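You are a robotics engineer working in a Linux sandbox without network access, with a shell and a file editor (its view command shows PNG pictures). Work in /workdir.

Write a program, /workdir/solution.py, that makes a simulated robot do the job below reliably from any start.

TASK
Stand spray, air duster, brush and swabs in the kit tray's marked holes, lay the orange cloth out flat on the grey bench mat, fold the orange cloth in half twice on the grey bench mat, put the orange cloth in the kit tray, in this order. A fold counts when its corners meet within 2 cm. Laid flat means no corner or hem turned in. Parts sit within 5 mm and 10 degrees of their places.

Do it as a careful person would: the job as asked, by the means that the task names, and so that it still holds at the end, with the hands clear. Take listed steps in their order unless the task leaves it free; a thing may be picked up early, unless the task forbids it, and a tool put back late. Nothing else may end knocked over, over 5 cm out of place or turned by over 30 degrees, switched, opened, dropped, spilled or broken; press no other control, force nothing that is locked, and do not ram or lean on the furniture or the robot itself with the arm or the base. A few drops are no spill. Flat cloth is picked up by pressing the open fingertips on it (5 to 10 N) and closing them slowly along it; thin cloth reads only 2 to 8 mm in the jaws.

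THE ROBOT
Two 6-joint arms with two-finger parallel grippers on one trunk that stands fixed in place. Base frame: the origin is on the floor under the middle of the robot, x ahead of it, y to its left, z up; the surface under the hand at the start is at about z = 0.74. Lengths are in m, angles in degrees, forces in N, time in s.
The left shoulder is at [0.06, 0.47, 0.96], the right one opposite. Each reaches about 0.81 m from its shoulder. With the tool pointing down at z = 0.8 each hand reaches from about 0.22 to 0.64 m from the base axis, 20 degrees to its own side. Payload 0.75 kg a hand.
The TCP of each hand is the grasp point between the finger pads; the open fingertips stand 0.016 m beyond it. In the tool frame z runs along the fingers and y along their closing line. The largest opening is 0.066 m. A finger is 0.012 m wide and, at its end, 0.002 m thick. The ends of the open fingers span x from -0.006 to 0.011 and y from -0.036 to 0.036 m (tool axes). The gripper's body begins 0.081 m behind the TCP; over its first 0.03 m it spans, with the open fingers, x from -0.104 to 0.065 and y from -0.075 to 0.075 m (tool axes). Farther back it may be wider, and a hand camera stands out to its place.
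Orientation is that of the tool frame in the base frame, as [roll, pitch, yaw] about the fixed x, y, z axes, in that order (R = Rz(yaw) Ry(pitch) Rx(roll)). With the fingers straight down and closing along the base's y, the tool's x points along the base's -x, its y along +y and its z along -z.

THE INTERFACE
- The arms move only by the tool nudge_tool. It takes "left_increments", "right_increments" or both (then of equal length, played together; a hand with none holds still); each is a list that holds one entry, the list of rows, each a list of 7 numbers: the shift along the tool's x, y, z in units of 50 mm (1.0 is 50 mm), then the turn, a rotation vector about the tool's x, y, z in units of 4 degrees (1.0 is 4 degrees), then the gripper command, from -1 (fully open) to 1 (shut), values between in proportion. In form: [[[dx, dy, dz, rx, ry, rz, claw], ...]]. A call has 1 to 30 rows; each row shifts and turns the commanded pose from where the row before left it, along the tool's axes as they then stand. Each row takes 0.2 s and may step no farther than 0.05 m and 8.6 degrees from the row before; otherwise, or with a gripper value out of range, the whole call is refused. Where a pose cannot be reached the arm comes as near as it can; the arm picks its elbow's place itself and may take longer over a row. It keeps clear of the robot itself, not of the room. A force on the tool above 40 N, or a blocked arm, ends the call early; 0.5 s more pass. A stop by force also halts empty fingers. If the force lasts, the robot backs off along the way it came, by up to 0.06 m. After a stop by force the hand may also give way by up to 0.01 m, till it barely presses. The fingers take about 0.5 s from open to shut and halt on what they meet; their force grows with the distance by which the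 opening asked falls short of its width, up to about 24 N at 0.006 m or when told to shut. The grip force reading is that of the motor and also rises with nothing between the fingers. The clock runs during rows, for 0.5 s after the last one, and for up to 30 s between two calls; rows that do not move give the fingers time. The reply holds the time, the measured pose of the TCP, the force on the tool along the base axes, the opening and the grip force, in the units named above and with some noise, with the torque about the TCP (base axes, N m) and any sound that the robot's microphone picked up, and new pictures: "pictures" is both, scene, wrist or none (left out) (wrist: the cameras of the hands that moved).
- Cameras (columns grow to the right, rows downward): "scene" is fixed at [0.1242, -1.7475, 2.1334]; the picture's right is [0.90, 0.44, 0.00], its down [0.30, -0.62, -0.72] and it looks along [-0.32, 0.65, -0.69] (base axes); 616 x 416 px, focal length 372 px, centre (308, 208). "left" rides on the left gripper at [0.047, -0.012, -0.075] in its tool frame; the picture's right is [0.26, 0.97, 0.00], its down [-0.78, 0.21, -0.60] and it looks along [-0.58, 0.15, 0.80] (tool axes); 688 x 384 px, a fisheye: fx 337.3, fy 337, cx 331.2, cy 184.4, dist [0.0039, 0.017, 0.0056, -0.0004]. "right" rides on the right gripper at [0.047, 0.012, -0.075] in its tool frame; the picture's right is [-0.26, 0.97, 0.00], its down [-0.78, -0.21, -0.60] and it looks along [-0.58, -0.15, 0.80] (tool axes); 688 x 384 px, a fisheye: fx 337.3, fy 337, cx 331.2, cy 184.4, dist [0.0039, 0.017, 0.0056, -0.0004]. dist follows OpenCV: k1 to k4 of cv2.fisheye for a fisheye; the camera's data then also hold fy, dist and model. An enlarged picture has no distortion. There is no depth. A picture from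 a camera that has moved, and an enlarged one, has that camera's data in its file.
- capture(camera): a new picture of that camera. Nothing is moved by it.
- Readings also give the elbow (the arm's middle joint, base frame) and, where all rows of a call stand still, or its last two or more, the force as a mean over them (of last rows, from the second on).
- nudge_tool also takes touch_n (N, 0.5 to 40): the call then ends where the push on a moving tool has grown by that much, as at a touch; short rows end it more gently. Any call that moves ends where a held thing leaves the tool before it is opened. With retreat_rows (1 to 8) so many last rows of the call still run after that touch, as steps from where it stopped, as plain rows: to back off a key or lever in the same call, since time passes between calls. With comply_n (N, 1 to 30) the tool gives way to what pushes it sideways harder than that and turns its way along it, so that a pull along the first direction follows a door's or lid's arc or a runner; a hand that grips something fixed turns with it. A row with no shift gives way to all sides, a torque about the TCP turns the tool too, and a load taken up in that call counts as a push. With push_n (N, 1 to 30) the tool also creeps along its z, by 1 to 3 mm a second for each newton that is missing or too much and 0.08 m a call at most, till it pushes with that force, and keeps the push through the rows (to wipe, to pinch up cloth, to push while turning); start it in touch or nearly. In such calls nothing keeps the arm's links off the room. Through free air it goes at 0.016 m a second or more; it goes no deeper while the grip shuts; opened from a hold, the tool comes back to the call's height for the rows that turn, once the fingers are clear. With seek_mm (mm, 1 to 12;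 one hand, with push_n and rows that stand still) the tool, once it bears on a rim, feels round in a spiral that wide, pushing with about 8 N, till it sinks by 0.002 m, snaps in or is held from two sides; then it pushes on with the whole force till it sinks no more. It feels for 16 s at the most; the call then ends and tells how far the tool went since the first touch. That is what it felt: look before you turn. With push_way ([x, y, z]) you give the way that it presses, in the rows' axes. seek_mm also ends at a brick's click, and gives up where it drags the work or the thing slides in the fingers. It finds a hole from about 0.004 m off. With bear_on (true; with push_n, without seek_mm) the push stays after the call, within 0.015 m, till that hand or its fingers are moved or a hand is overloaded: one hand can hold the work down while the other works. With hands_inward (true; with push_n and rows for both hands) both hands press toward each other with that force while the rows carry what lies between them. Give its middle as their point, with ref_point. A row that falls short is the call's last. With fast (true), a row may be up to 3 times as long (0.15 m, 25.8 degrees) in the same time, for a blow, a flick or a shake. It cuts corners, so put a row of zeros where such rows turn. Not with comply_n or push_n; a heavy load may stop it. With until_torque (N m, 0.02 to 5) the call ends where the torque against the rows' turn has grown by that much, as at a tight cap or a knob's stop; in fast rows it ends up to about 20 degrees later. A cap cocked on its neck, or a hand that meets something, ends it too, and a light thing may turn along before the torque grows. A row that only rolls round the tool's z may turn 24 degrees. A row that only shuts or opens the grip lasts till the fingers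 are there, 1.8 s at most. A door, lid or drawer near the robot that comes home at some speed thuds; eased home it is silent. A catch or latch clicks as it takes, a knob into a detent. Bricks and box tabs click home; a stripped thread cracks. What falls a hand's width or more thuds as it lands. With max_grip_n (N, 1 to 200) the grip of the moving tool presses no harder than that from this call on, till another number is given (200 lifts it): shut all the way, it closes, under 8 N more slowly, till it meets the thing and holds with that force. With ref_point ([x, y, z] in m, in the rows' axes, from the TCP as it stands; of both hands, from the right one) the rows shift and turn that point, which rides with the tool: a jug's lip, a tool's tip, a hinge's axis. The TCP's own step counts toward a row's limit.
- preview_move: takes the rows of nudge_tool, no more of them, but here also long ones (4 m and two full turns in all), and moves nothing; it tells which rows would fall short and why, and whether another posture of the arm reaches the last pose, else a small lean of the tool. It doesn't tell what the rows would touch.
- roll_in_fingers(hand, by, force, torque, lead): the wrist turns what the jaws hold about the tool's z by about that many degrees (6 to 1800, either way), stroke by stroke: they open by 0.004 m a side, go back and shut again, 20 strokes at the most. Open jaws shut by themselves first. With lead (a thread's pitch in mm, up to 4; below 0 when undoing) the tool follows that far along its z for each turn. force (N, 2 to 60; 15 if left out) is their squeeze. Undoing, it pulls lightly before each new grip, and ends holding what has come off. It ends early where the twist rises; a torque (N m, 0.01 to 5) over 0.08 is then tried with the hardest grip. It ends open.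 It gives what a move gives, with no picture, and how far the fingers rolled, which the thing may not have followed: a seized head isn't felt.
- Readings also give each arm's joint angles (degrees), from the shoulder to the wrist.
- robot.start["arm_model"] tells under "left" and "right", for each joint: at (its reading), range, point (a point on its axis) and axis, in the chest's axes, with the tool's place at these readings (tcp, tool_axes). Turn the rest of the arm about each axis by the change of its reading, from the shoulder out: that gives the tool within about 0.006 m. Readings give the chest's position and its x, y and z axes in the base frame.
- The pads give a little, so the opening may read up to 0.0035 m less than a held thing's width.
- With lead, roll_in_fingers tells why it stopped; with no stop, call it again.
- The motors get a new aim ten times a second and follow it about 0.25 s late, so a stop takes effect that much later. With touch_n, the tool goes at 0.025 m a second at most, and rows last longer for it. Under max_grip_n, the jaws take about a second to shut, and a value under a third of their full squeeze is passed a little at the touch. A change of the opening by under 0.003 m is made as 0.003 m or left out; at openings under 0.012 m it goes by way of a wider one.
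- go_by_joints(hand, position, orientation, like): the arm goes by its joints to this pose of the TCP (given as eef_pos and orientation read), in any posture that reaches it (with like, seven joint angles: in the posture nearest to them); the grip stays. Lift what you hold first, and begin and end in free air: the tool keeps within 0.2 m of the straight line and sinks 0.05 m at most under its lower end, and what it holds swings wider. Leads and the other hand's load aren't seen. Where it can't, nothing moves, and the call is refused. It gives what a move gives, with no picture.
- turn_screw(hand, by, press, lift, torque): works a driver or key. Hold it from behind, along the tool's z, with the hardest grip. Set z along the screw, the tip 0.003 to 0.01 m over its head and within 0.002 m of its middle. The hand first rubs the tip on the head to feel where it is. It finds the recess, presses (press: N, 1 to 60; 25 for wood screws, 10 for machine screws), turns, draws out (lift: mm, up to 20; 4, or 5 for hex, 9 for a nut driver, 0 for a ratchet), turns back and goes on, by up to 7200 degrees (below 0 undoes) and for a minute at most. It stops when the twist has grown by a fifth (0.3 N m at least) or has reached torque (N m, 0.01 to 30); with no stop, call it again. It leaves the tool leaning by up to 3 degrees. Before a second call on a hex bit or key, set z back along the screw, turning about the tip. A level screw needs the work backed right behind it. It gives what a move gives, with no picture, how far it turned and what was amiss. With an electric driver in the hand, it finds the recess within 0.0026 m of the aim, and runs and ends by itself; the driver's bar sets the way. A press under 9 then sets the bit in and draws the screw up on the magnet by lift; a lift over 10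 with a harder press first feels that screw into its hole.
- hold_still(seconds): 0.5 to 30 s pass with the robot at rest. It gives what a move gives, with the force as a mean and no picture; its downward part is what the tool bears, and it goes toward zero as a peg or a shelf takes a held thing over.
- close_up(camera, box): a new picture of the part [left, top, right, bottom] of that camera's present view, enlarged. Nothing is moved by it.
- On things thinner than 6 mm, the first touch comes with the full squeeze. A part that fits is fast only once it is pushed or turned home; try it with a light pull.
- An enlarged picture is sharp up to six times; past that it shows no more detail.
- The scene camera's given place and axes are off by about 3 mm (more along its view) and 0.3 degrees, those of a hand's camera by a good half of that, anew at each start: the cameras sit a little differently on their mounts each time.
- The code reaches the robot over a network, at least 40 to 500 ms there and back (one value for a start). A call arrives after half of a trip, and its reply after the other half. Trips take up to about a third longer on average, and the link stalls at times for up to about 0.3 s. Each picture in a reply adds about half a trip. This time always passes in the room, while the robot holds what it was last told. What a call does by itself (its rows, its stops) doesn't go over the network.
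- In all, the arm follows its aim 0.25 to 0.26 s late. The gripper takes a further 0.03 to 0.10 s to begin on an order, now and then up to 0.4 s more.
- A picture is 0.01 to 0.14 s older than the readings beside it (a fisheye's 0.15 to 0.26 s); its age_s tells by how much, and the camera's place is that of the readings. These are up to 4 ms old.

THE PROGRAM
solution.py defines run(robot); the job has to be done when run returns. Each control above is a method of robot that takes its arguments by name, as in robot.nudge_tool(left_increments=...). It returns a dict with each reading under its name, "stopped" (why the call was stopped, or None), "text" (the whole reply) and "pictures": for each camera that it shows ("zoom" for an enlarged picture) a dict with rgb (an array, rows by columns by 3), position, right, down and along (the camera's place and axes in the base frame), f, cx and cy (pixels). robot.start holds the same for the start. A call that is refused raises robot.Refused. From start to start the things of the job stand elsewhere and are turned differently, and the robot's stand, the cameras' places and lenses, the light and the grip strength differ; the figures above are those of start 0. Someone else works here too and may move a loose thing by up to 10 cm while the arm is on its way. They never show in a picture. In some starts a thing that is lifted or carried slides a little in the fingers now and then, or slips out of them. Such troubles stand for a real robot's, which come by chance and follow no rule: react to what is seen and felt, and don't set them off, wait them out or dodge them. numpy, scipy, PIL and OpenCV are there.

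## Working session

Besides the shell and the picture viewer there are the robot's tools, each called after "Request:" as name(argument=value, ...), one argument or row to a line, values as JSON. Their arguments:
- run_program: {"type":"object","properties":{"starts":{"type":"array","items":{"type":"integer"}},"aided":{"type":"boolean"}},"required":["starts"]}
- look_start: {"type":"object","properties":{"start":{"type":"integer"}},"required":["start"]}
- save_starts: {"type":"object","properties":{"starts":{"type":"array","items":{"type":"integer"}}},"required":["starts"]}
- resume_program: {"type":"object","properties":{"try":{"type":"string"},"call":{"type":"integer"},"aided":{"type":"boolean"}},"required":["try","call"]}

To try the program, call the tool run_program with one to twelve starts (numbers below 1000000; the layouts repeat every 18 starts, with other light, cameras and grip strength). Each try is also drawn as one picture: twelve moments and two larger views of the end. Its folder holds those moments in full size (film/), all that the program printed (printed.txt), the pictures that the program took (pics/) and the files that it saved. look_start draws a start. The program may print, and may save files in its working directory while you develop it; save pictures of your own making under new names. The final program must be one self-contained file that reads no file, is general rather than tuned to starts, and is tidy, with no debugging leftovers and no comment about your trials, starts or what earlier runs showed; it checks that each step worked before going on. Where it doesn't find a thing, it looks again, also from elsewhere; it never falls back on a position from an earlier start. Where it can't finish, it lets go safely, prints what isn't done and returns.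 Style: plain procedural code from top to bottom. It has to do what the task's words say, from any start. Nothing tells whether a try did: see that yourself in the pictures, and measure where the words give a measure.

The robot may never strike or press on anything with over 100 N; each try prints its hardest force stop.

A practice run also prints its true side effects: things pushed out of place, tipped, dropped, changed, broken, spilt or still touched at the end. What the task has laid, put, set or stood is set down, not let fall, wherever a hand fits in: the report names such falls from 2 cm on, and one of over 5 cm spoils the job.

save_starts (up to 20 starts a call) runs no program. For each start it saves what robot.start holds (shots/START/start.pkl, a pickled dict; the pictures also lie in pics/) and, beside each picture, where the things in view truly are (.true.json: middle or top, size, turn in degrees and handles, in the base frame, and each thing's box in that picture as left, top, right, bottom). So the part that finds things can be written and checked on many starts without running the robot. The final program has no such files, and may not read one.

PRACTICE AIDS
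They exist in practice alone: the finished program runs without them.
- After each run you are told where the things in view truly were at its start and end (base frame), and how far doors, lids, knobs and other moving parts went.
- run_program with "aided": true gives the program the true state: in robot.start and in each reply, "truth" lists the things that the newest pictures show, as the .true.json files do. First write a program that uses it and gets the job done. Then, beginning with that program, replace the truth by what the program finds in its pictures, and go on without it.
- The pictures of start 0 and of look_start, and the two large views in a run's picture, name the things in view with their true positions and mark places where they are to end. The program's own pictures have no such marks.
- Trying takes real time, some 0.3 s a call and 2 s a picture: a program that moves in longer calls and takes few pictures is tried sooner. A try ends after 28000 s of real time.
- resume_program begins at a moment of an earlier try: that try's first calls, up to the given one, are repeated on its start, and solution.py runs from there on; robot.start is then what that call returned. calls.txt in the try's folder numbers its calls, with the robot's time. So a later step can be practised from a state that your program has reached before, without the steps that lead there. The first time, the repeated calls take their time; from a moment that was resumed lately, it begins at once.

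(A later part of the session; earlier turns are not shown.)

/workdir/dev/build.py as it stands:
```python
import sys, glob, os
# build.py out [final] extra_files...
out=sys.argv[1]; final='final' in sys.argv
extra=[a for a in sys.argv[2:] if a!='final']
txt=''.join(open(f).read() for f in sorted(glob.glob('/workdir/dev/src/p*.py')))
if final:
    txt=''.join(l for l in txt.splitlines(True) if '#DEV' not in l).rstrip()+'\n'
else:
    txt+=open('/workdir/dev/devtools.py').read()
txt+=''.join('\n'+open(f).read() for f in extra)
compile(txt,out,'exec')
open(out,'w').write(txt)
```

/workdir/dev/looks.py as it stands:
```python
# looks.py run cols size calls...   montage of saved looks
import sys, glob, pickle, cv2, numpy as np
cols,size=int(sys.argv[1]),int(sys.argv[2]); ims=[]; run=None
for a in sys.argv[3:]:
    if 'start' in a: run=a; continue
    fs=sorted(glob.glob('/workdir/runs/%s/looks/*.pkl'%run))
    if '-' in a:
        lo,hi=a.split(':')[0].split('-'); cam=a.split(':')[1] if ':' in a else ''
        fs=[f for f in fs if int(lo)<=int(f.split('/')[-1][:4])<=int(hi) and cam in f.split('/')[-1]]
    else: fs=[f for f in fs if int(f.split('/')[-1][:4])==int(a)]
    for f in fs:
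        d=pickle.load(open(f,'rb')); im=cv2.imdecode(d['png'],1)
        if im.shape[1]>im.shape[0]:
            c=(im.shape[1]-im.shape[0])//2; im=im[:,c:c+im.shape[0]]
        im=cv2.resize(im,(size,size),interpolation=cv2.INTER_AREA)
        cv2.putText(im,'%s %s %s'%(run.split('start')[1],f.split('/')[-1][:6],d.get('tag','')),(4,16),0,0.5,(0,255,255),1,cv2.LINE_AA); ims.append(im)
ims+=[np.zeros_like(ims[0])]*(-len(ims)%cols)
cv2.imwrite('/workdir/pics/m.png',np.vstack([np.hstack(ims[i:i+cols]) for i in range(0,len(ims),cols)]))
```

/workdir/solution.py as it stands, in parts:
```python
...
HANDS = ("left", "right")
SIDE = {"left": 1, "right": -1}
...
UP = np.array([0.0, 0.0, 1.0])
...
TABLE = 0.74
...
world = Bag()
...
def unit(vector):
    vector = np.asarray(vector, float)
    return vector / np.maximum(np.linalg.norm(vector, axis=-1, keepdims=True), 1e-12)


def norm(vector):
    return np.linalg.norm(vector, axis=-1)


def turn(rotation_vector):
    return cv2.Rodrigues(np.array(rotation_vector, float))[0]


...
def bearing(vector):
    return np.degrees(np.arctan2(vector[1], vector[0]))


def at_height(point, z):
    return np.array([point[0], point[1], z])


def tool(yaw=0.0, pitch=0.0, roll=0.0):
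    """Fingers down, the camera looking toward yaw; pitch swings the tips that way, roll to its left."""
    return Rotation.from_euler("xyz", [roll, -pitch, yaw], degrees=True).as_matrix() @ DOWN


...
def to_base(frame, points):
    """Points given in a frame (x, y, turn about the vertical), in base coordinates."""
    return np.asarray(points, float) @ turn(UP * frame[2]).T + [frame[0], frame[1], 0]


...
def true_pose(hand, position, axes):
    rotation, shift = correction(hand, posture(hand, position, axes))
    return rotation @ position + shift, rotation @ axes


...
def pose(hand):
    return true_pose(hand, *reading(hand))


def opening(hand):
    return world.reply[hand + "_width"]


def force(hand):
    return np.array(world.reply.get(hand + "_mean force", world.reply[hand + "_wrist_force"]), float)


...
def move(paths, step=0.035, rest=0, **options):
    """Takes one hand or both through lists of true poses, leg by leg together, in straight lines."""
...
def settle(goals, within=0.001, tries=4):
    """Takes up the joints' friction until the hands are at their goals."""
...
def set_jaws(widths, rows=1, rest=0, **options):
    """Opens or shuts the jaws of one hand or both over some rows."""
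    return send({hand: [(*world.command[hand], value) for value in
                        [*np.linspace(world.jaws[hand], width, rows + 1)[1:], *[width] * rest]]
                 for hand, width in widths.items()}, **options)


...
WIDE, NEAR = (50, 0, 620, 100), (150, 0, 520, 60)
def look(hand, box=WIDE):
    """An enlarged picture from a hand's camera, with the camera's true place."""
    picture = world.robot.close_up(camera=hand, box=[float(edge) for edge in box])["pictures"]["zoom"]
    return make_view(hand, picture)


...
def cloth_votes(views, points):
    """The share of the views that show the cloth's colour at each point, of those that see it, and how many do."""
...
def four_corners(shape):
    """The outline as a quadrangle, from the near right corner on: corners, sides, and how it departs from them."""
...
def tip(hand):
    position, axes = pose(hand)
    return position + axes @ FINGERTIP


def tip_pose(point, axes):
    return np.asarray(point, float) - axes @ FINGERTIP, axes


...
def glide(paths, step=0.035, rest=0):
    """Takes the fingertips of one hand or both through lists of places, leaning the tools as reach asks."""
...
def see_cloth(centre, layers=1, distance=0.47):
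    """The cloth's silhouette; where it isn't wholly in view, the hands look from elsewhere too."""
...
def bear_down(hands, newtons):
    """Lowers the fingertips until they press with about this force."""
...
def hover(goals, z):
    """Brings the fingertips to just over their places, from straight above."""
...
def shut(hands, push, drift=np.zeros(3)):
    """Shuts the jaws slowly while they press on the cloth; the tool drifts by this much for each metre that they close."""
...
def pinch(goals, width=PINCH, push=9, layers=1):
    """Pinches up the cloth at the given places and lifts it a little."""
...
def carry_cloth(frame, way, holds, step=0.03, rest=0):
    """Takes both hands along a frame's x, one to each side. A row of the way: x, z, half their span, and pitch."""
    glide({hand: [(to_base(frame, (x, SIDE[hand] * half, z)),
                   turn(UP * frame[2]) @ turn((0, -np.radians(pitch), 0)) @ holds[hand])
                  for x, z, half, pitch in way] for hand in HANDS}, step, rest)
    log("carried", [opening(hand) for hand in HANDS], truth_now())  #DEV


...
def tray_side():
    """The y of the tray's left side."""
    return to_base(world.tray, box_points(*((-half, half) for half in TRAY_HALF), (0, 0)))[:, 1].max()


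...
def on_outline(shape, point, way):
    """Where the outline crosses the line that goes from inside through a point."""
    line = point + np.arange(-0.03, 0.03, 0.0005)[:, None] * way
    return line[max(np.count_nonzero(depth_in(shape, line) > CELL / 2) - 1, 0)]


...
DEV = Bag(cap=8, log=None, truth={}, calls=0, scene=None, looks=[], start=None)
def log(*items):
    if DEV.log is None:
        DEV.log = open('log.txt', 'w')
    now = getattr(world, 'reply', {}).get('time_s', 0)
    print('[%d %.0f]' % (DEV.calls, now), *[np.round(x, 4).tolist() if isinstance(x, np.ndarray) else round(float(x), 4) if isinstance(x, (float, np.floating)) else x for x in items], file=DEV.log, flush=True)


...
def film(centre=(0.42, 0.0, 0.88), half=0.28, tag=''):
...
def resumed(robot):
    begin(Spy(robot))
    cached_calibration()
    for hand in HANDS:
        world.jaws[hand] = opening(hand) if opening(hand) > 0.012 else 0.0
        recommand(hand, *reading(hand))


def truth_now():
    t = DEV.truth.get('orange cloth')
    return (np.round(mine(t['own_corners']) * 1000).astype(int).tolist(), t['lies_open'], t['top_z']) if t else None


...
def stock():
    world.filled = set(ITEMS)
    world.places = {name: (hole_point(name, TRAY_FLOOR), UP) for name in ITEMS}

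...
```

View /workdir/pics/m.png

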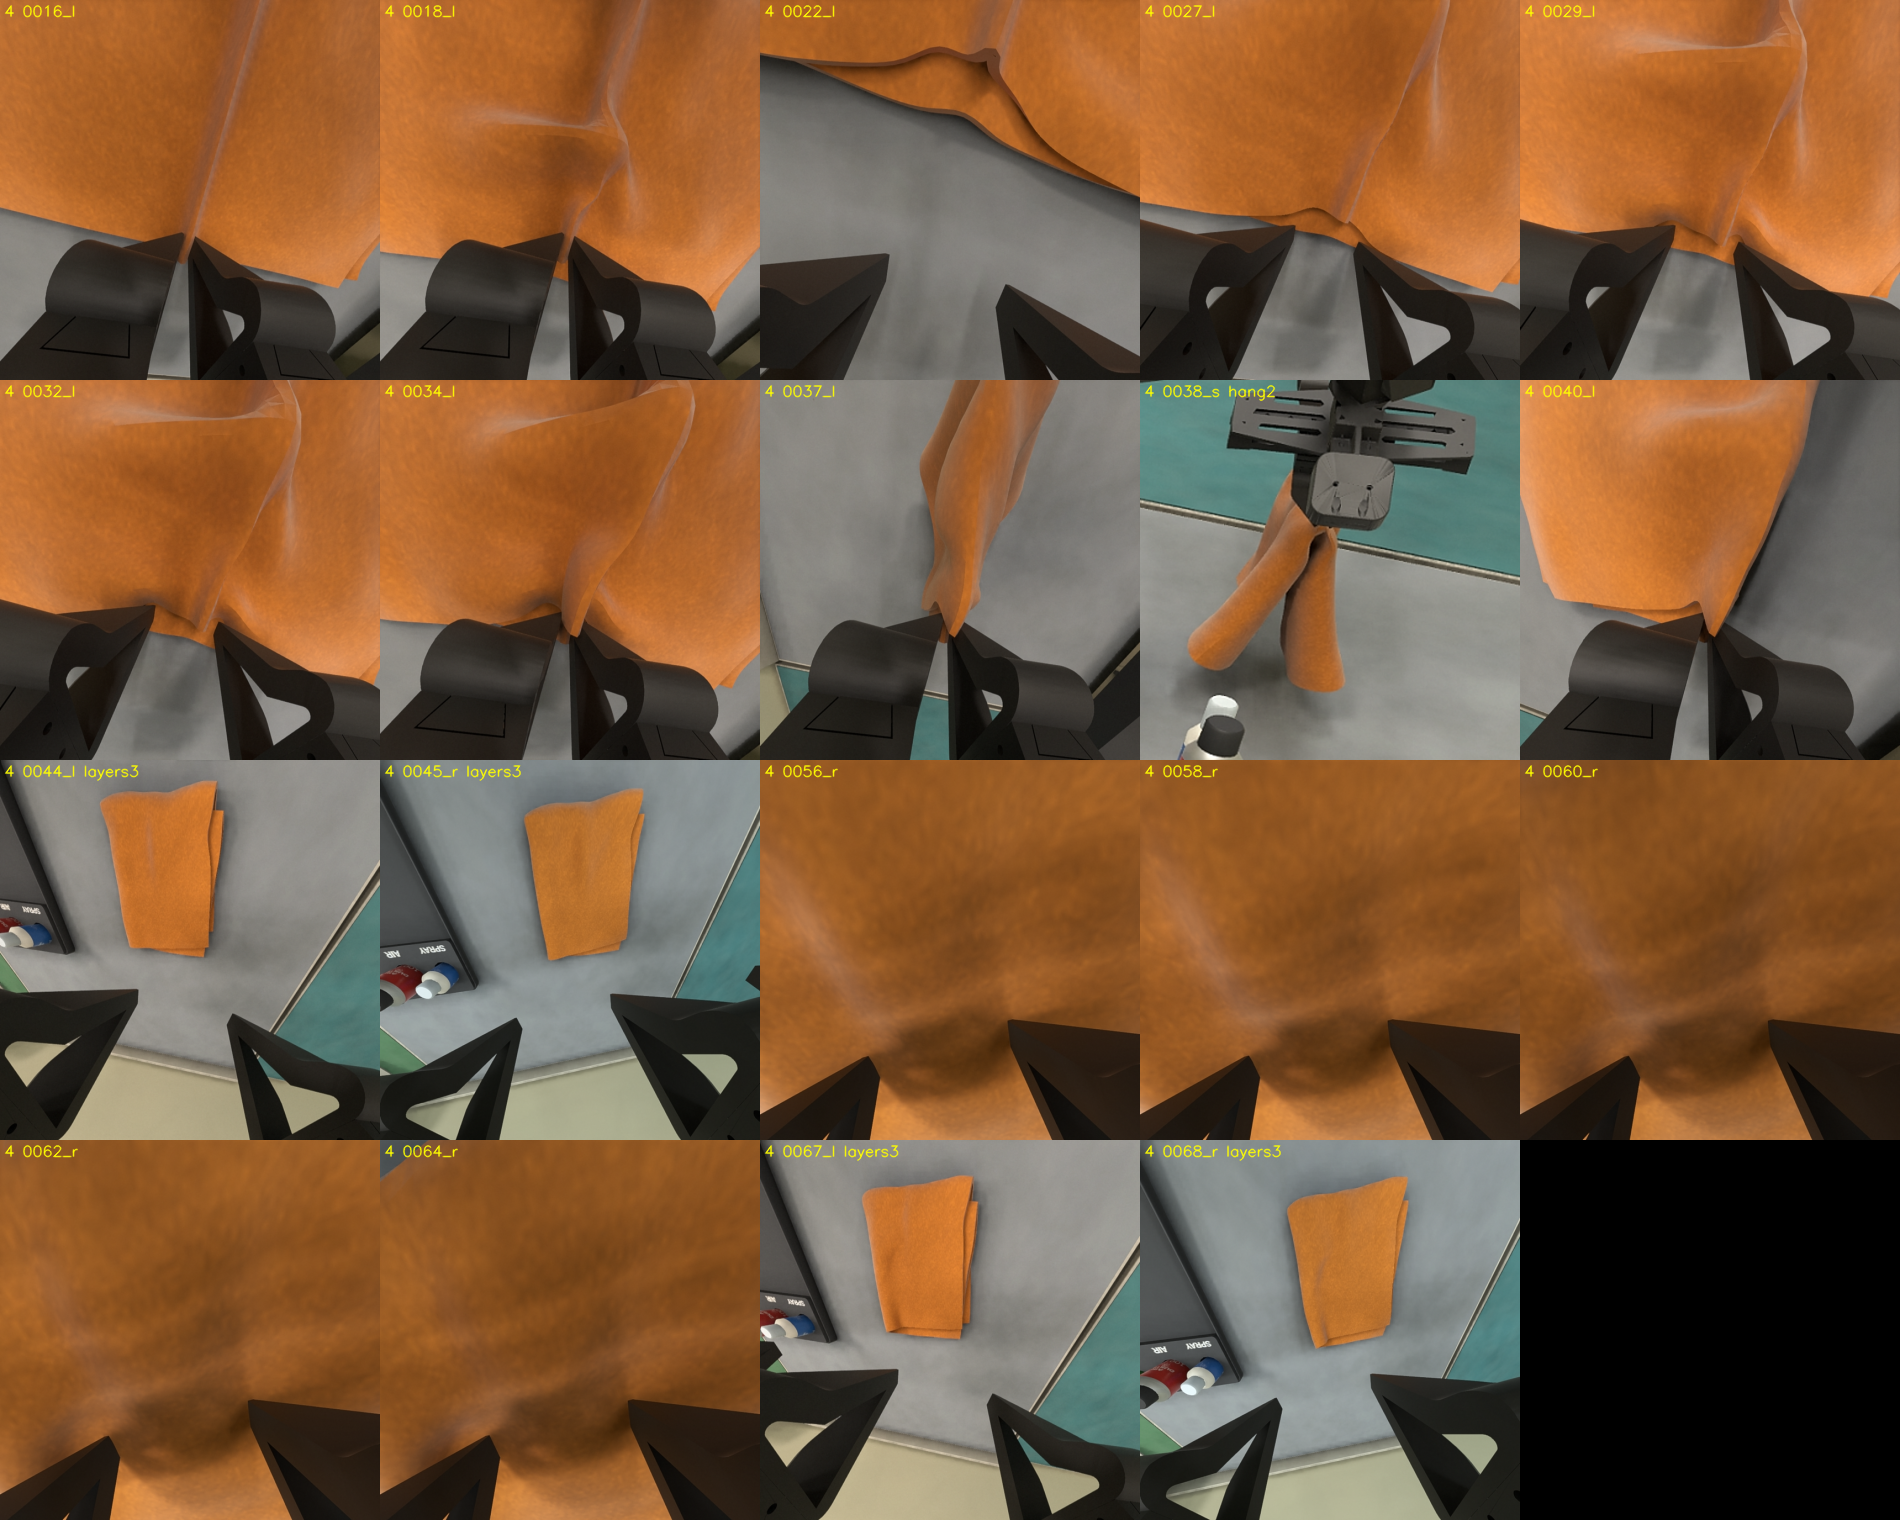

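```bash
cd /workdir
cat > dev/e25.py <<'EOF'
def withdraw(hands, width=0.035):
    for hand in hands:
        world.jaws[hand] = max(opening(hand), 0.008)
    set_jaws({hand: width for hand in hands}, rows=round(width / 0.007))
    glide({hand: [(tip(hand) - 0.05 * pose(hand)[1][:, 2] + 0.005 * UP, pose(hand)[1])] for hand in hands}, 0.015)


def hem_at(point, across):
    steps = np.arange(-0.035, 0.025, 0.0005)
    grid = at_height(point, TABLE + 0.005) + steps[:, None, None] * across + np.linspace(-0.022, 0.022, 9)[:, None] * np.cross(UP, across)
    return steps[0] + 0.0005 * (cloth_votes([look("left", NEAR)], grid)[0] > 0.5).sum(0)


def fold2(shape):
    corners = four_corners(shape).corners
    along = unit(corners[1:3].sum(0) - corners[::3].sum(0))
    across = np.cross(UP, along)
    closed = on_outline(shape, corners[:2].mean(0), -across)
    opened = on_outline(shape, corners[2:].mean(0), across)
    holds = {hand: tool(90 * SIDE[hand], -pitch) for hand, pitch in zip(HANDS, (10, 18))}
    axes = {hand: turn(UP * np.radians(bearing(along))) @ holds[hand] for hand in HANDS}
    world.jaws['left'] = 0.044
    hover({'left': (opened + 0.03 * across, axes['left'])}, TABLE + 0.004)
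    bear_down(['left'], 4)
    z0 = tip('left')[2]
    log('touch', z0, force('left'))
    glide({"left": [(opened + 0.035 * across + 0.07 * UP, axes['left'])]}, 0.02, rest=2)
    log('hem', hem_at(opened, across) * 1000)
    world.jaws['right'] = 0.047
    hover({'right': (closed + 0.028 * across, axes['right'])}, TABLE + 0.012)
    bear_down(['right'], 4)
    log('pressed', (tip('right') - closed) * 1000, force('right'), hem_at(opened, across) * 1000, truth_now())
    for k in range(6):
        position, ax = true_pose('right', *world.command['right'])
        move({'right': [(position - 0.0045 * across, ax)]}, 0.01)
        edge = hem_at(opened, across)
        log('stroke', (tip('right') - closed) * 1000, force('right'), edge * 1000, truth_now())
    look('right', WIDE)
    bare = opened + across * edge.mean()
    world.jaws['left'] = 0.044
    for out, up in ((0.035, 0.05), (0.035, 0.035), (0.028, 0.018), (0.016, 0.010), (0.003, 0.008), (-0.009, 0.008)):
        settle({'left': tip_pose(at_height(bare + out * across, z0 + up), axes['left'])}, tries=1)
        log('slid', (tip('left') - at_height(bare, z0)) * 1000, force('left'))
        if out < 0.01: look('left', WIDE)
    bear_down(HANDS, 9)
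    log('down', (tip('left') - at_height(bare, z0)) * 1000, force('left'), (tip('right') - closed) * 1000, truth_now())
    look('left', WIDE)
    shut(HANDS, 9)
    log('shut', opening('left'), opening('right'), truth_now())
    look('left', WIDE); look('right', WIDE)
    points = {hand: tip(hand) for hand in HANDS}
    here = (*(points["left"] + points["right"])[:2] / 2, np.radians(bearing(along)))
    half = norm((points["left"] - points["right"])[:2]) / 2 + 0.005
    log('half', half)
    carry_cloth(here, [(0, 0.84, half, 0), (0, 0.93, half, 0)], holds, 0.025)
    there = (0.44, max(0.04, tray_side() + 0.2), 0.0)
    carry_cloth(there, [(0.085, 0.92, half, 5)], holds, rest=3)
    look('left', WIDE)
    film((0.55, there[1], 0.85), 0.15, tag="hang2")
    carry_cloth(there, [(0.05, 0.885, half, 10), (-0.055, 0.795, half, 15), (-0.10, 0.772, half, 15)], holds, 0.025)
    look('left', WIDE)
    withdraw(HANDS)
    return see_cloth((0.42, there[1]), 3, 0.34)


def run(robot):
    resumed(robot)
    stock()
    shape = fold2(see_cloth((0.42, 0.06), 2))
EOF
python3 dev/build.py solution.py dev/e25.py
```

```text
(no output)
```

Request:
resume_program(
  try="033_start4",
  call=305,
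  aided=true,
)

```text
start 4: the program ran to its end; ended at 491 s after 61 calls; force stops 0; side effects: none; picture: runs/051_start4/film.png
truly, at the start (base frame, m): screen spray bottle middle [0.259, 0.098, 0.795], turned 136.0 degrees; air duster can middle [0.602, 0.207, 0.802], turned -110.0 degrees; keyboard brush middle [0.29, 0.163, 0.788], turned -58.0 degrees; swab tube middle [0.378, 0.142, 0.783], turned -144.0 degrees; orange cloth middle [0.449, -0.031, 0.759], its own corners [[0.348, 0.009, 0.767], [0.433, -0.053, 0.743], [0.527, -0.183, 0.748], [0.535, 0.1, 0.745]], 38% lying open; grey bench mat top [0.484, -0.048, 0.74], turned -90.0 degrees; kit tray top [0.315, -0.29, 0.744], turned -90.0 degrees; kit tray middle [0.355, -0.29, 0.757], turned -90.0 degrees
truly, at the end (base frame, m): screen spray bottle middle [0.473, -0.211, 0.799], turned 98.0 degrees; air duster can middle [0.471, -0.267, 0.806], turned -105.0 degrees; keyboard brush middle [0.471, -0.323, 0.792], turned -67.0 degrees; swab tube middle [0.471, -0.371, 0.787], turned -132.0 degrees; orange cloth middle [0.398, 0.036, 0.752], its own corners [[0.454, 0.116, 0.743], [0.471, 0.111, 0.743], [0.481, 0.103, 0.746], [0.476, 0.114, 0.754]], 27% lying open; grey bench mat top [0.484, -0.048, 0.74], turned -90.0 degrees; kit tray top [0.315, -0.29, 0.744], turned -90.0 degrees; kit tray middle [0.355, -0.29, 0.757], turned -90.0 degrees
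```

```bash
cd /workdir; R=$(ls runs | tail -1); echo $R; cat runs/$R/log.txt | cut -c1-290; python3 dev/looks.py 5 380 $R 8-200
```

```text
051_start4
[5 429] SEEN cover 0.51 mid [405, 60] sides [316, 151, 314, 153] diag [347, 351] bends [85, 85, 69, 82] dent 1 bulge 7 turn 0 
[5 429]   TRUE 0.51 top 0.759 sides [4, 318, 18, 317] diag [319, 316] [[246, 134, 756], [247, 130, 748], [565, 118, 744], [563, 136, 743]] 
[8 436] touch 0.742 [-2.5, 1.1, 6.3]
[10 438] hem [2.5, 3.0, 2.5, 2.5, 2.5, 2.5, 2.0, 2.0, 2.0]
[14 445] pressed [-1.1429, 23.9777, 5.4004] [-4.9, -5.8, 4.7] [3.0, 3.0, 3.0, 2.5, 2.5, 2.5, 2.5, 2.5, 2.5] ([[246, 134, 756], [247, 130, 748], [565, 118, 744], [563, 136, 743]], 0.51, 0.759)
[16 446] stroke [-1.1153, 24.405, 4.7477] [0.2, -0.3, 6.7] [3.0, 3.0, 2.5, 2.5, 2.5, 2.5, 2.0, 2.0, 2.0] ([[246, 134, 756], [247, 130, 748], [565, 118, 744], [563, 136, 743]], 0.51, 0.759)
[18 447] stroke [-1.3024, 24.0755, 4.8819] [4.0, 4.6, 5.5] [2.5, 2.5, 2.5, 2.5, 2.5, 2.5, 2.0, 2.0, 2.0] ([[246, 134, 756], [247, 130, 748], [565, 118, 744], [563, 136, 743]], 0.51, 0.759)
[20 448] stroke [-2.6577, 21.5875, 4.8262] [4.9, 7.5, 4.6] [2.5, 2.5, 2.5, 2.0, 2.0, 2.0, 2.0, 2.0, 2.0] ([[246, 134, 756], [247, 130, 748], [565, 118, 744], [563, 136, 743]], 0.51, 0.759)
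[22 449] stroke [-4.6554, 18.1636, 5.1017] [5.6, 8.3, 3.6] [-1.0, -1.0, -1.0, -1.0, -1.0, -1.5, -1.5, -1.5, -1.0] ([[246, 135, 755], [247, 130, 748], [565, 118, 743], [561, 137, 743]], 0.5, 0.759)
[24 450] stroke [-5.8222, 15.2419, 5.0954] [5.1, 8.0, 3.3] [-3.5, -4.0, -4.0, -4.0, -4.5, -4.5, -4.5, -4.5, -4.5] ([[247, 135, 755], [248, 130, 748], [564, 118, 743], [559, 136, 743]], 0.49, 0.759)
[26 452] stroke [-7.126, 11.4969, 4.9609] [3.6, 7.4, 3.6] [-7.5, -7.5, -7.5, -7.5, -8.0, -8.0, -8.5, -8.5, -8.5] ([[248, 135, 756], [249, 130, 748], [563, 119, 743], [557, 134, 744]], 0.51, 0.758)
[28 453] slid [-0.9192, 36.8619, 56.7481] [-1.5, 2.0, 0.3]
[29 454] slid [1.4898, 35.0852, 38.9834] [-1.5, 2.5, 1.6]
[30 455] slid [-0.9693, 29.401, 18.5657] [-3.0, 2.1, 0.7]
[31 456] slid [-1.1024, 15.6943, 9.7265] [-1.8, 1.8, 0.7]
[32 456] slid [0.7352, 2.8442, 8.3537] [-1.6, 1.9, 1.0]
[34 458] slid [-0.4602, -9.7779, 7.3472] [-2.5, 1.8, 0.8]
[40 462] down [-0.0813, -10.3822, 2.0418] [-6.1, 5.6, 7.4] [-7.1272, 10.8897, 4.8799] ([[249, 136, 755], [249, 130, 748], [563, 119, 743], [554, 134, 744]], 0.5, 0.762)
[42 462] STOP stopped in row 3 (right hand): the held thing left the tool; the commanded pose is now the measured one
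[47 469] shut 0.0036 0.0043 ([[265, 136, 754], [267, 134, 748], [551, 124, 743], [547, 131, 746]], 0.46, 0.772)
[49 469] half 0.0679
[50 472] carried [0.0036, 0.0041] ([[369, 127, 783], [374, 120, 777], [429, 108, 777], [443, 124, 794]], 0.16, 0.937)
[51 474] carried [0.0036, 0.0041] ([[495, 108, 785], [501, 103, 779], [543, 87, 778], [551, 101, 793]], 0.13, 0.939)
[53 474] hang2 cloth [[0.493, 0.108, 0.785], [0.5, 0.103, 0.78], [0.54, 0.087, 0.778], [0.544, 0.099, 0.792]] 0.12 0.939
[54 478] carried [0.0036, 0.0043] ([[457, 113, 743], [474, 108, 743], [484, 100, 747], [479, 111, 754]], 0.25, 0.787)
[60 491] SEEN cover 0.27 mid [404, 30] sides [158, 158, 155, 145] diag [217, 218] bends [58, 85, 73, 53] dent 0 bulge 7 turn 0 
[60 491]   TRUE 0.27 top 0.78 sides [18, 13, 12, 22] diag [30, 6] [[457, 113, 743], [474, 108, 743], [484, 100, 746], [479, 111, 754]] SPREAD 30
```

View /workdir/pics/m.png

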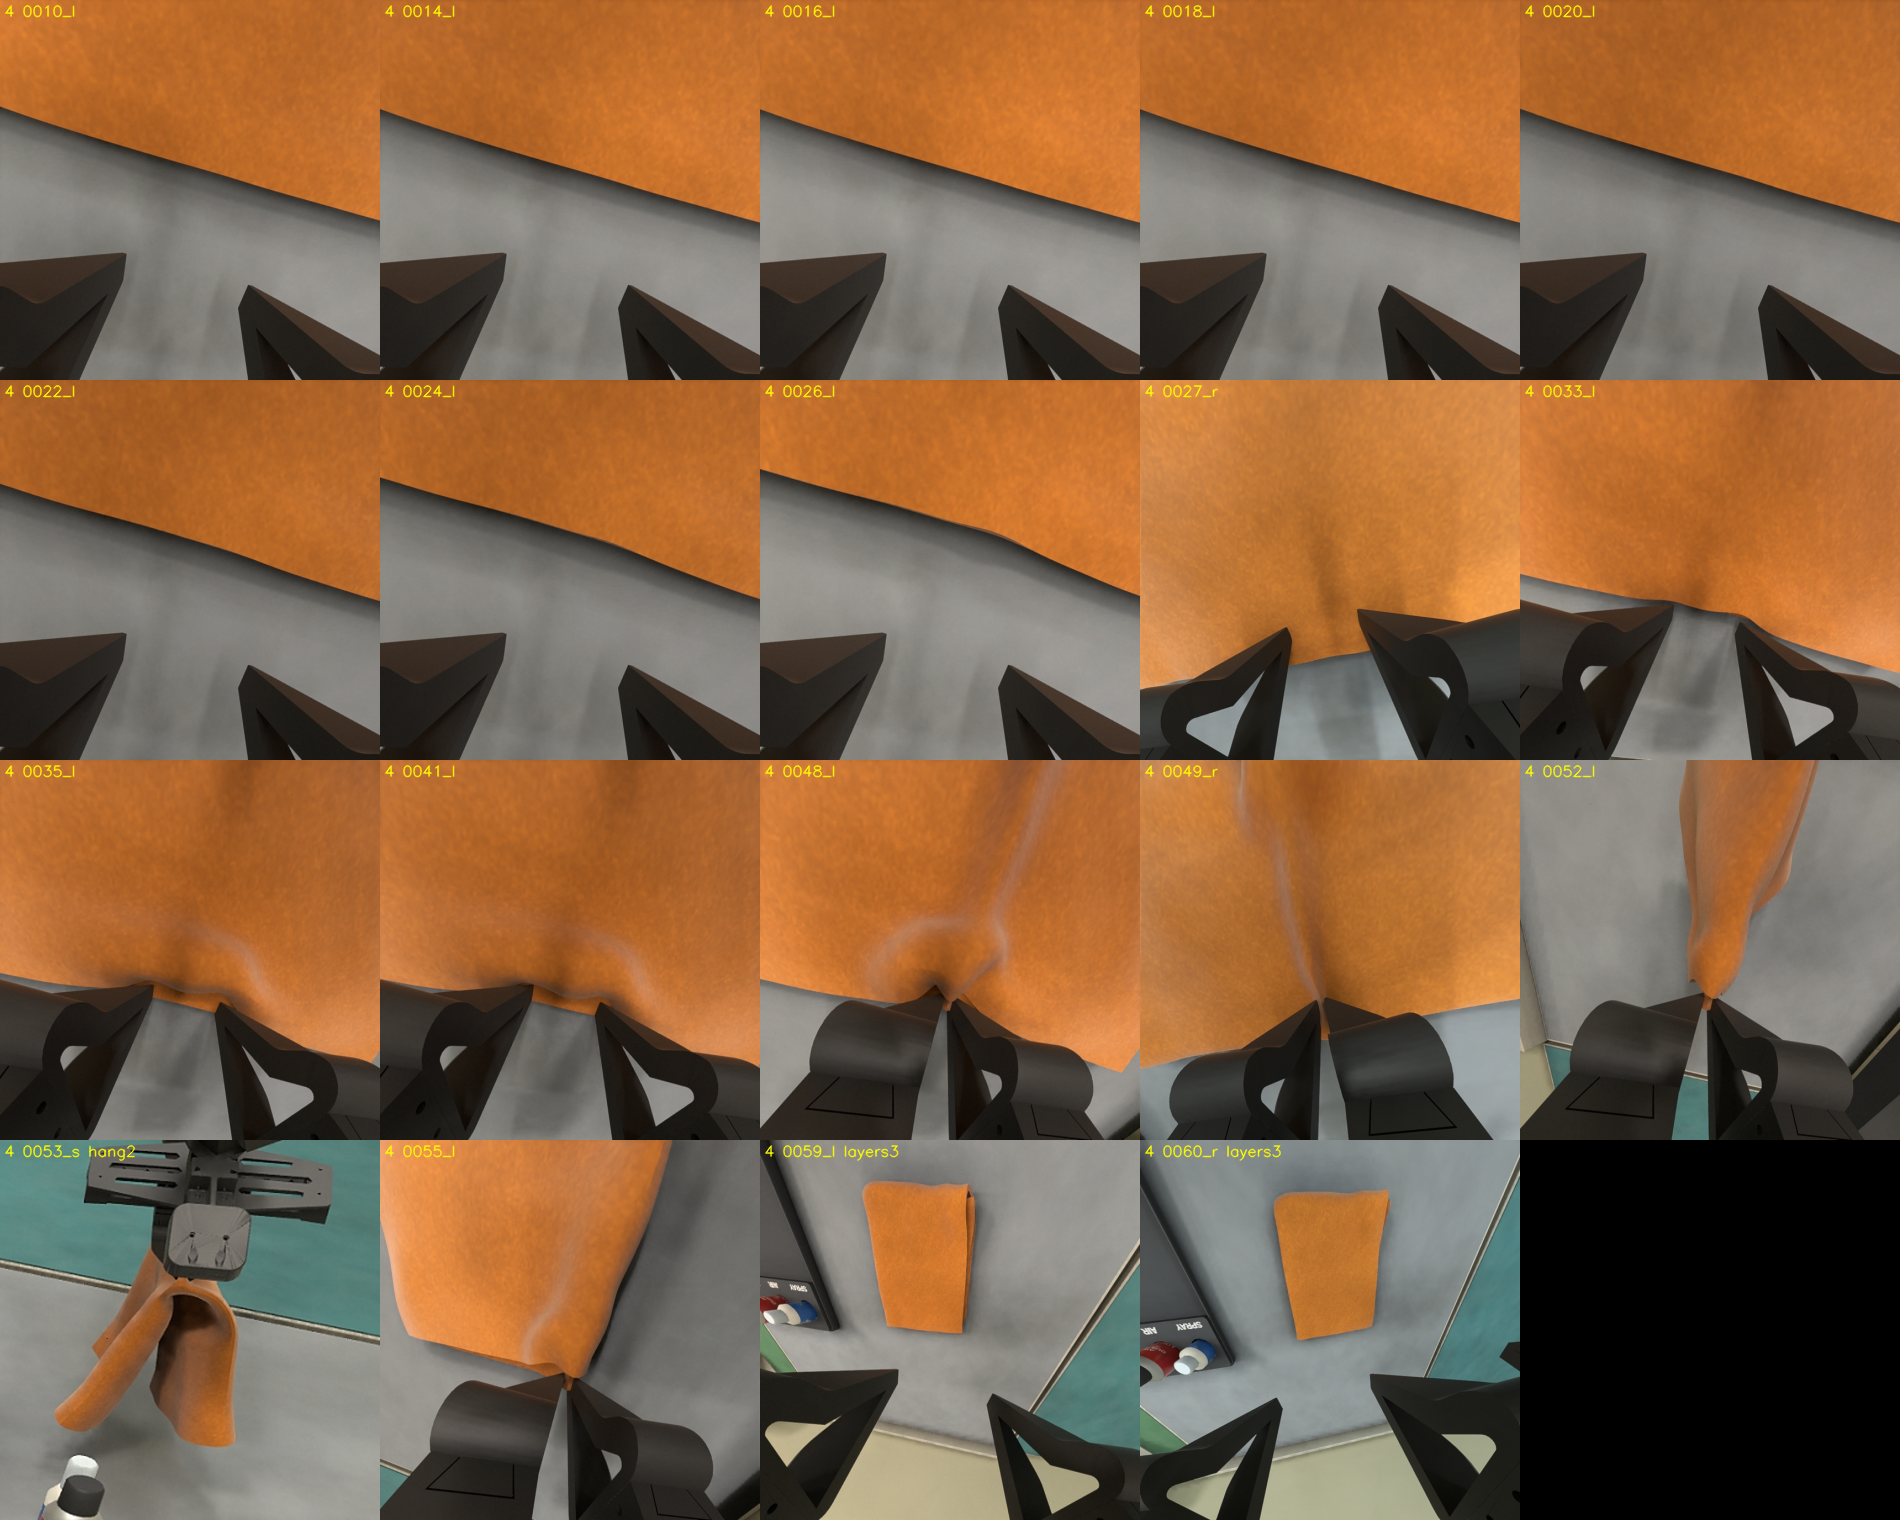

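```bash
cd /workdir
cat > dev/ex3.py <<'EOF'
def withdraw(hands, width=0.035):
    for hand in hands:
        world.jaws[hand] = max(opening(hand), 0.008)
    set_jaws({hand: width for hand in hands}, rows=round(width / 0.007))
    glide({hand: [(tip(hand) - 0.05 * pose(hand)[1][:, 2] + 0.005 * UP, pose(hand)[1])] for hand in hands}, 0.015)


def hem_at(point, across):
    steps = np.arange(-0.045, 0.025, 0.0005)
    grid = at_height(point, TABLE + 0.005) + steps[:, None, None] * across + np.linspace(-0.022, 0.022, 9)[:, None] * np.cross(UP, across)
    return steps[0] + 0.0005 * (cloth_votes([look("left", NEAR)], grid)[0] > 0.5).sum(0)


def rub(plan, width, layers=1, each=None, step=0.04):
    for hand in plan:
        world.jaws[hand] = width
    hover({hand: (start, axes) for hand, (start, _, axes) in plan.items()}, TABLE + 0.006 * layers)
    for _ in range(12):
        bear_down(plan, 4)
        left = {hand: at_height(end - tip(hand), 0) for hand, (_, end, _) in plan.items()}
        log("rub", [((left[hand][:2] * 1000).round(1).tolist(), round(float(tip(hand)[2]) * 1000, 1), float(force(hand)[2])) for hand in plan], truth_now())  #DEV
        if each: each()
        longest = max(map(norm, left.values()))
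        paths = {}
        for hand in plan:
            position, axes = true_pose(hand, *world.command[hand])
            ease_off = np.clip(force(hand)[2] - 6, 0, 5) * 0.0006
            paths[hand] = [(position + left[hand] * min(1, step / longest) + ease_off * UP, axes)]
        if longest < 0.003 or move(paths, 0.01):
            break
EOF
cat > dev/e26.py <<'EOF'
def fold2(shape):
    corners = four_corners(shape).corners
    along = unit(corners[1:3].sum(0) - corners[::3].sum(0))
    across = np.cross(UP, along)
    closed = on_outline(shape, corners[:2].mean(0), -across)
    opened = on_outline(shape, corners[2:].mean(0), across)
    holds = {hand: tool(90 * SIDE[hand], -pitch) for hand, pitch in zip(HANDS, (12, 18))}
    axes = {hand: turn(UP * np.radians(bearing(along))) @ holds[hand] for hand in HANDS}
    world.jaws['left'] = 0.044
    glide({"left": [(opened + 0.06 * across + 0.17 * UP, axes['left']), (opened + 0.045 * across + 0.08 * UP, axes['left'])]}, 0.03, rest=2)
    log('hem', hem_at(opened, across) * 1000)
    rub({'right': (closed + 0.040 * across, closed + 0.006 * across, axes['right'])}, 0.055, 2, lambda: log('hem', hem_at(opened, across) * 1000), 0.015)
    look('right', WIDE)
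    bare = opened + across * hem_at(opened, across).min()
    world.jaws['left'] = 0.044
    hover({'left': (bare - 0.008 * across, axes['left'])}, TABLE + 0.006)
    bear_down(['left'], 9)
    log('down', (tip('left') - bare) * 1000, force('left'), truth_now())
    look('left', WIDE)
    shut(['left'], 9)
    look('left', WIDE)
    log('left', opening('left'), truth_now())
    pinch({'right': (closed - 0.003 * across, axes['right'])}, 0.047, layers=2)
    log('shut', opening('left'), opening('right'), truth_now())
    look('right', WIDE)
    points = {hand: tip(hand) for hand in HANDS}
    here = (*(points["left"] + points["right"])[:2] / 2, np.radians(bearing(along)))
    half = norm((points["left"] - points["right"])[:2]) / 2 + 0.004
    log('half', half)
    carry_cloth(here, [(0, 0.84, half, 0), (0, 0.93, half, 0)], holds, 0.025)
    there = (0.46, max(0.04, tray_side() + 0.2), 0.0)
    carry_cloth(there, [(0.085, 0.92, half, 5)], holds, rest=3)
    look('left', WIDE)
    film((0.55, there[1], 0.85), 0.15, tag="hang2")
    carry_cloth(there, [(0.05, 0.885, half, 10), (-0.055, 0.795, half, 15), (-0.10, 0.772, half, 15)], holds, 0.025)
    look('left', WIDE)
    withdraw(HANDS)
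    log('laid', truth_now())
    rub({hand: (to_base(there, (-0.055, SIDE[hand] * 0.052, TABLE)), to_base(there, (-0.10, SIDE[hand] * 0.052, TABLE)), holds[hand]) for hand in HANDS}, 0.02, 4, None, 0.012)
    look('left', WIDE)
    glide({hand: [(tip(hand) + 0.05 * UP, holds[hand])] for hand in HANDS}, 0.02)
    return see_cloth((0.42, there[1]), 3, 0.34)


def run(robot):
    resumed(robot)
    stock()
    shape = fold2(see_cloth((0.42, 0.06), 2))
EOF
python3 dev/build.py solution.py dev/ex3.py dev/e26.py
```

```text
(no output)
```

Request:
resume_program(
  try="033_start4",
  call=305,
  aided=true,
)

```text
start 4: the program ran to its end; ended at 526 s after 83 calls; force stops 0; side effects: none; picture: runs/052_start4/film.png
truly, at the start (base frame, m): screen spray bottle middle [0.259, 0.098, 0.795], turned 136.0 degrees; air duster can middle [0.602, 0.207, 0.802], turned -110.0 degrees; keyboard brush middle [0.29, 0.163, 0.788], turned -58.0 degrees; swab tube middle [0.378, 0.142, 0.783], turned -144.0 degrees; orange cloth middle [0.449, -0.031, 0.759], its own corners [[0.348, 0.009, 0.767], [0.433, -0.053, 0.743], [0.527, -0.183, 0.748], [0.535, 0.1, 0.745]], 38% lying open; grey bench mat top [0.484, -0.048, 0.74], turned -90.0 degrees; kit tray top [0.315, -0.29, 0.744], turned -90.0 degrees; kit tray middle [0.355, -0.29, 0.757], turned -90.0 degrees
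truly, at the end (base frame, m): screen spray bottle middle [0.473, -0.211, 0.799], turned 98.0 degrees; air duster can middle [0.471, -0.267, 0.806], turned -105.0 degrees; keyboard brush middle [0.471, -0.323, 0.792], turned -67.0 degrees; swab tube middle [0.471, -0.371, 0.787], turned -132.0 degrees; orange cloth middle [0.404, 0.012, 0.751], its own corners [[0.471, 0.094, 0.743], [0.49, 0.017, 0.743], [0.503, 0.016, 0.743], [0.445, 0.113, 0.743]], 31% lying open; grey bench mat top [0.484, -0.048, 0.74], turned -90.0 degrees; kit tray top [0.315, -0.29, 0.744], turned -90.0 degrees; kit tray middle [0.355, -0.29, 0.757], turned -90.0 degrees
```

```bash
cd /workdir; R=$(ls runs | tail -1); echo $R; cat runs/$R/log.txt | cut -c1-250; python3 dev/looks.py 5 380 $R 8-200
```

```text
052_start4
[5 429] SEEN cover 0.51 mid [405, 60] sides [316, 151, 314, 153] diag [347, 351] bends [85, 85, 69, 82] dent 1 bulge 7 turn 0 
[5 429]   TRUE 0.51 top 0.759 sides [4, 318, 18, 317] diag [319, 316] [[246, 134, 756], [247, 130, 748], [565, 118, 744], [563, 136, 743]] 
[7 434] hem [2.5, 2.0, 2.0, 2.0, 2.0, 2.0, 1.5, 1.5, 1.5]
[10 442] rub [([1.3, -31.0], 745.3, 5.9)] ([[246, 134, 756], [247, 130, 748], [565, 118, 744], [563, 136, 743]], 0.51, 0.759)
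[11 442] hem [2.0, 2.0, 2.0, 2.0, 2.0, 1.5, 1.5, 1.5, 1.5]
[12 443] rub [([3.5, -26.8], 745.3, 5.1)] ([[246, 135, 755], [247, 130, 748], [565, 118, 744], [562, 137, 743]], 0.51, 0.759)
[13 443] hem [0.0, 0.0, -0.5, -0.5, -0.5, -0.5, -0.5, -1.0, -0.5]
[14 444] rub [([5.9, -15.7], 745.1, 3.5)] ([[249, 133, 756], [248, 130, 749], [564, 118, 743], [557, 137, 743]], 0.5, 0.761)
[15 444] hem [-6.0, -6.5, -6.0, -6.0, -6.5, -6.5, -6.5, -6.5, -6.5]
[16 446] rub [([5.8, -5.6], 745.5, 3.9)] ([[253, 128, 756], [249, 129, 751], [564, 119, 743], [549, 135, 745]], 0.51, 0.762)
[17 446] hem [-9.0, -9.0, -9.5, -9.5, -10.0, -10.0, -10.0, -10.0, -9.0]
[18 447] rub [([4.7, -3.8], 745.2, 4.1)] ([[253, 125, 755], [249, 129, 751], [564, 119, 743], [548, 136, 745]], 0.51, 0.763)
[19 447] hem [-9.0, -9.0, -9.5, -9.5, -10.0, -10.0, -10.0, -10.0, -9.0]
[20 448] rub [([2.2, -1.3], 745.2, 5.2)] ([[254, 122, 754], [250, 128, 752], [563, 119, 743], [547, 136, 745]], 0.5, 0.763)
[21 448] hem [-11.0, -11.5, -11.5, -12.0, -12.5, -12.5, -12.5, -12.5, -11.5]
[26 452] down [-2.1039, -6.1698, 4.6775] [-3.8, 3.7, 7.9] ([[254, 116, 754], [251, 125, 754], [563, 120, 743], [546, 136, 746]], 0.5, 0.763)
[29 460] left 0.0026 ([[255, 115, 754], [252, 125, 754], [562, 120, 743], [532, 140, 744]], 0.5, 0.764)
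[35 468] down [('right', array([ 0.6433, -0.5047,  4.518 ]), np.float64(7.9))]
[36 468] STOP stopped in row 1 (right hand): the held thing left the tool; the commanded pose is now the measured one
[38 473] pinched [0.0077]
[38 473] shut 0.0026 0.0077 ([[257, 96, 752], [253, 110, 756], [560, 116, 743], [533, 131, 746]], 0.48, 0.776)
[39 473] half 0.0749
[40 476] carried [0.0024, 0.0077] ([[371, 92, 766], [354, 50, 747], [442, 52, 743], [402, 127, 789]], 0.12, 0.934)
[41 478] carried [0.0024, 0.0074] ([[513, 79, 770], [493, 10, 747], [504, 12, 743], [551, 110, 790]], 0.11, 0.942)
[43 478] hang2 cloth [[0.517, 0.079, 0.769], [0.493, 0.011, 0.747], [0.504, 0.012, 0.743], [0.551, 0.11, 0.79]] 0.11 0.941
[44 482] carried [0.0024, 0.0074] ([[500, 83, 743], [492, 14, 743], [504, 12, 742], [488, 113, 743]], 0.31, 0.781)
[47 491] laid ([[500, 83, 743], [492, 14, 743], [504, 12, 742], [488, 113, 743]], 0.32, 0.778)
[62 505] rub [([-45.2, 1.2], 751.0, 2.3), ([-44.8, -0.8], 754.0, 2.8)] ([[500, 83, 743], [492, 14, 743], [504, 12, 742], [488, 114, 743]], 0.32, 0.779)
[63 506] rub [([-40.7, -0.6], 748.1, 4.7), ([-42.7, 0.8], 751.7, 5.0)] ([[500, 83, 743], [492, 14, 743], [504, 12, 742], [483, 116, 746]], 0.32, 0.779)
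[65 508] rub [([-32.2, -3.5], 747.1, 4.0), ([-33.4, 3.3], 751.8, 4.2)] ([[499, 84, 743], [492, 14, 743], [504, 12, 742], [483, 114, 743]], 0.32, 0.779)
[67 510] rub [([-22.1, -2.9], 746.5, 4.5), ([-25.4, 4.0], 751.5, 5.2)] ([[494, 86, 743], [492, 14, 743], [504, 12, 742], [472, 113, 743]], 0.31, 0.779)
[68 511] rub [([-15.0, -2.3], 746.2, 3.7), ([-16.4, 3.8], 751.5, 4.6)] ([[490, 87, 743], [492, 14, 742], [505, 12, 743], [465, 111, 743]], 0.3, 0.78)
[69 512] rub [([-6.0, -0.9], 746.1, 3.5), ([-6.0, 2.8], 751.4, 5.1)] ([[481, 89, 743], [493, 14, 743], [506, 13, 743], [456, 111, 744]], 0.29, 0.78)
[70 513] rub [([0.5, 0.1], 745.9, 3.8), ([-4.0, 2.2], 751.4, 5.1)] ([[475, 91, 743], [493, 14, 743], [506, 13, 743], [448, 113, 745]], 0.31, 0.78)
[71 514] rub [([0.8, 0.2], 745.9, 4.3), ([3.9, -1.2], 751.7, 4.4)] ([[474, 91, 743], [493, 14, 743], [506, 13, 743], [448, 111, 743]], 0.3, 0.784)
[72 514] rub [([1.0, 0.2], 745.9, 3.4), ([9.0, -4.0], 751.2, 5.2)] ([[474, 91, 743], [493, 14, 743], [506, 13, 743], [448, 110, 743]], 0.3, 0.789)
[73 515] rub [([0.9, -0.1], 746.1, 3.7), ([8.8, -4.3], 751.9, 4.4)] ([[474, 91, 743], [493, 14, 743], [506, 13, 743], [448, 110, 743]], 0.3, 0.788)
[75 517] rub [([1.2, -0.1], 746.2, 3.9), ([8.5, -4.0], 752.4, 4.5)] ([[474, 91, 743], [493, 14, 743], [506, 13, 743], [448, 110, 743]], 0.3, 0.788)
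[76 518] rub [([1.2, 0.0], 746.3, 3.3), ([7.5, -4.2], 751.9, 5.6)] ([[474, 91, 743], [493, 14, 743], [506, 13, 743], [448, 110, 743]], 0.3, 0.787)
[82 525] SEEN cover 0.30 mid [406, 15] sides [147, 177, 159, 146] diag [199, 243] bends [47, 83, 76, 85] dent 3 bulge 42 turn 3 
[82 525]   TRUE 0.31 top 0.779 sides [79, 13, 113, 32] diag [84, 106] [[474, 91, 743], [493, 14, 743], [506, 13, 743], [448, 110, 743]] SPREAD 113
```

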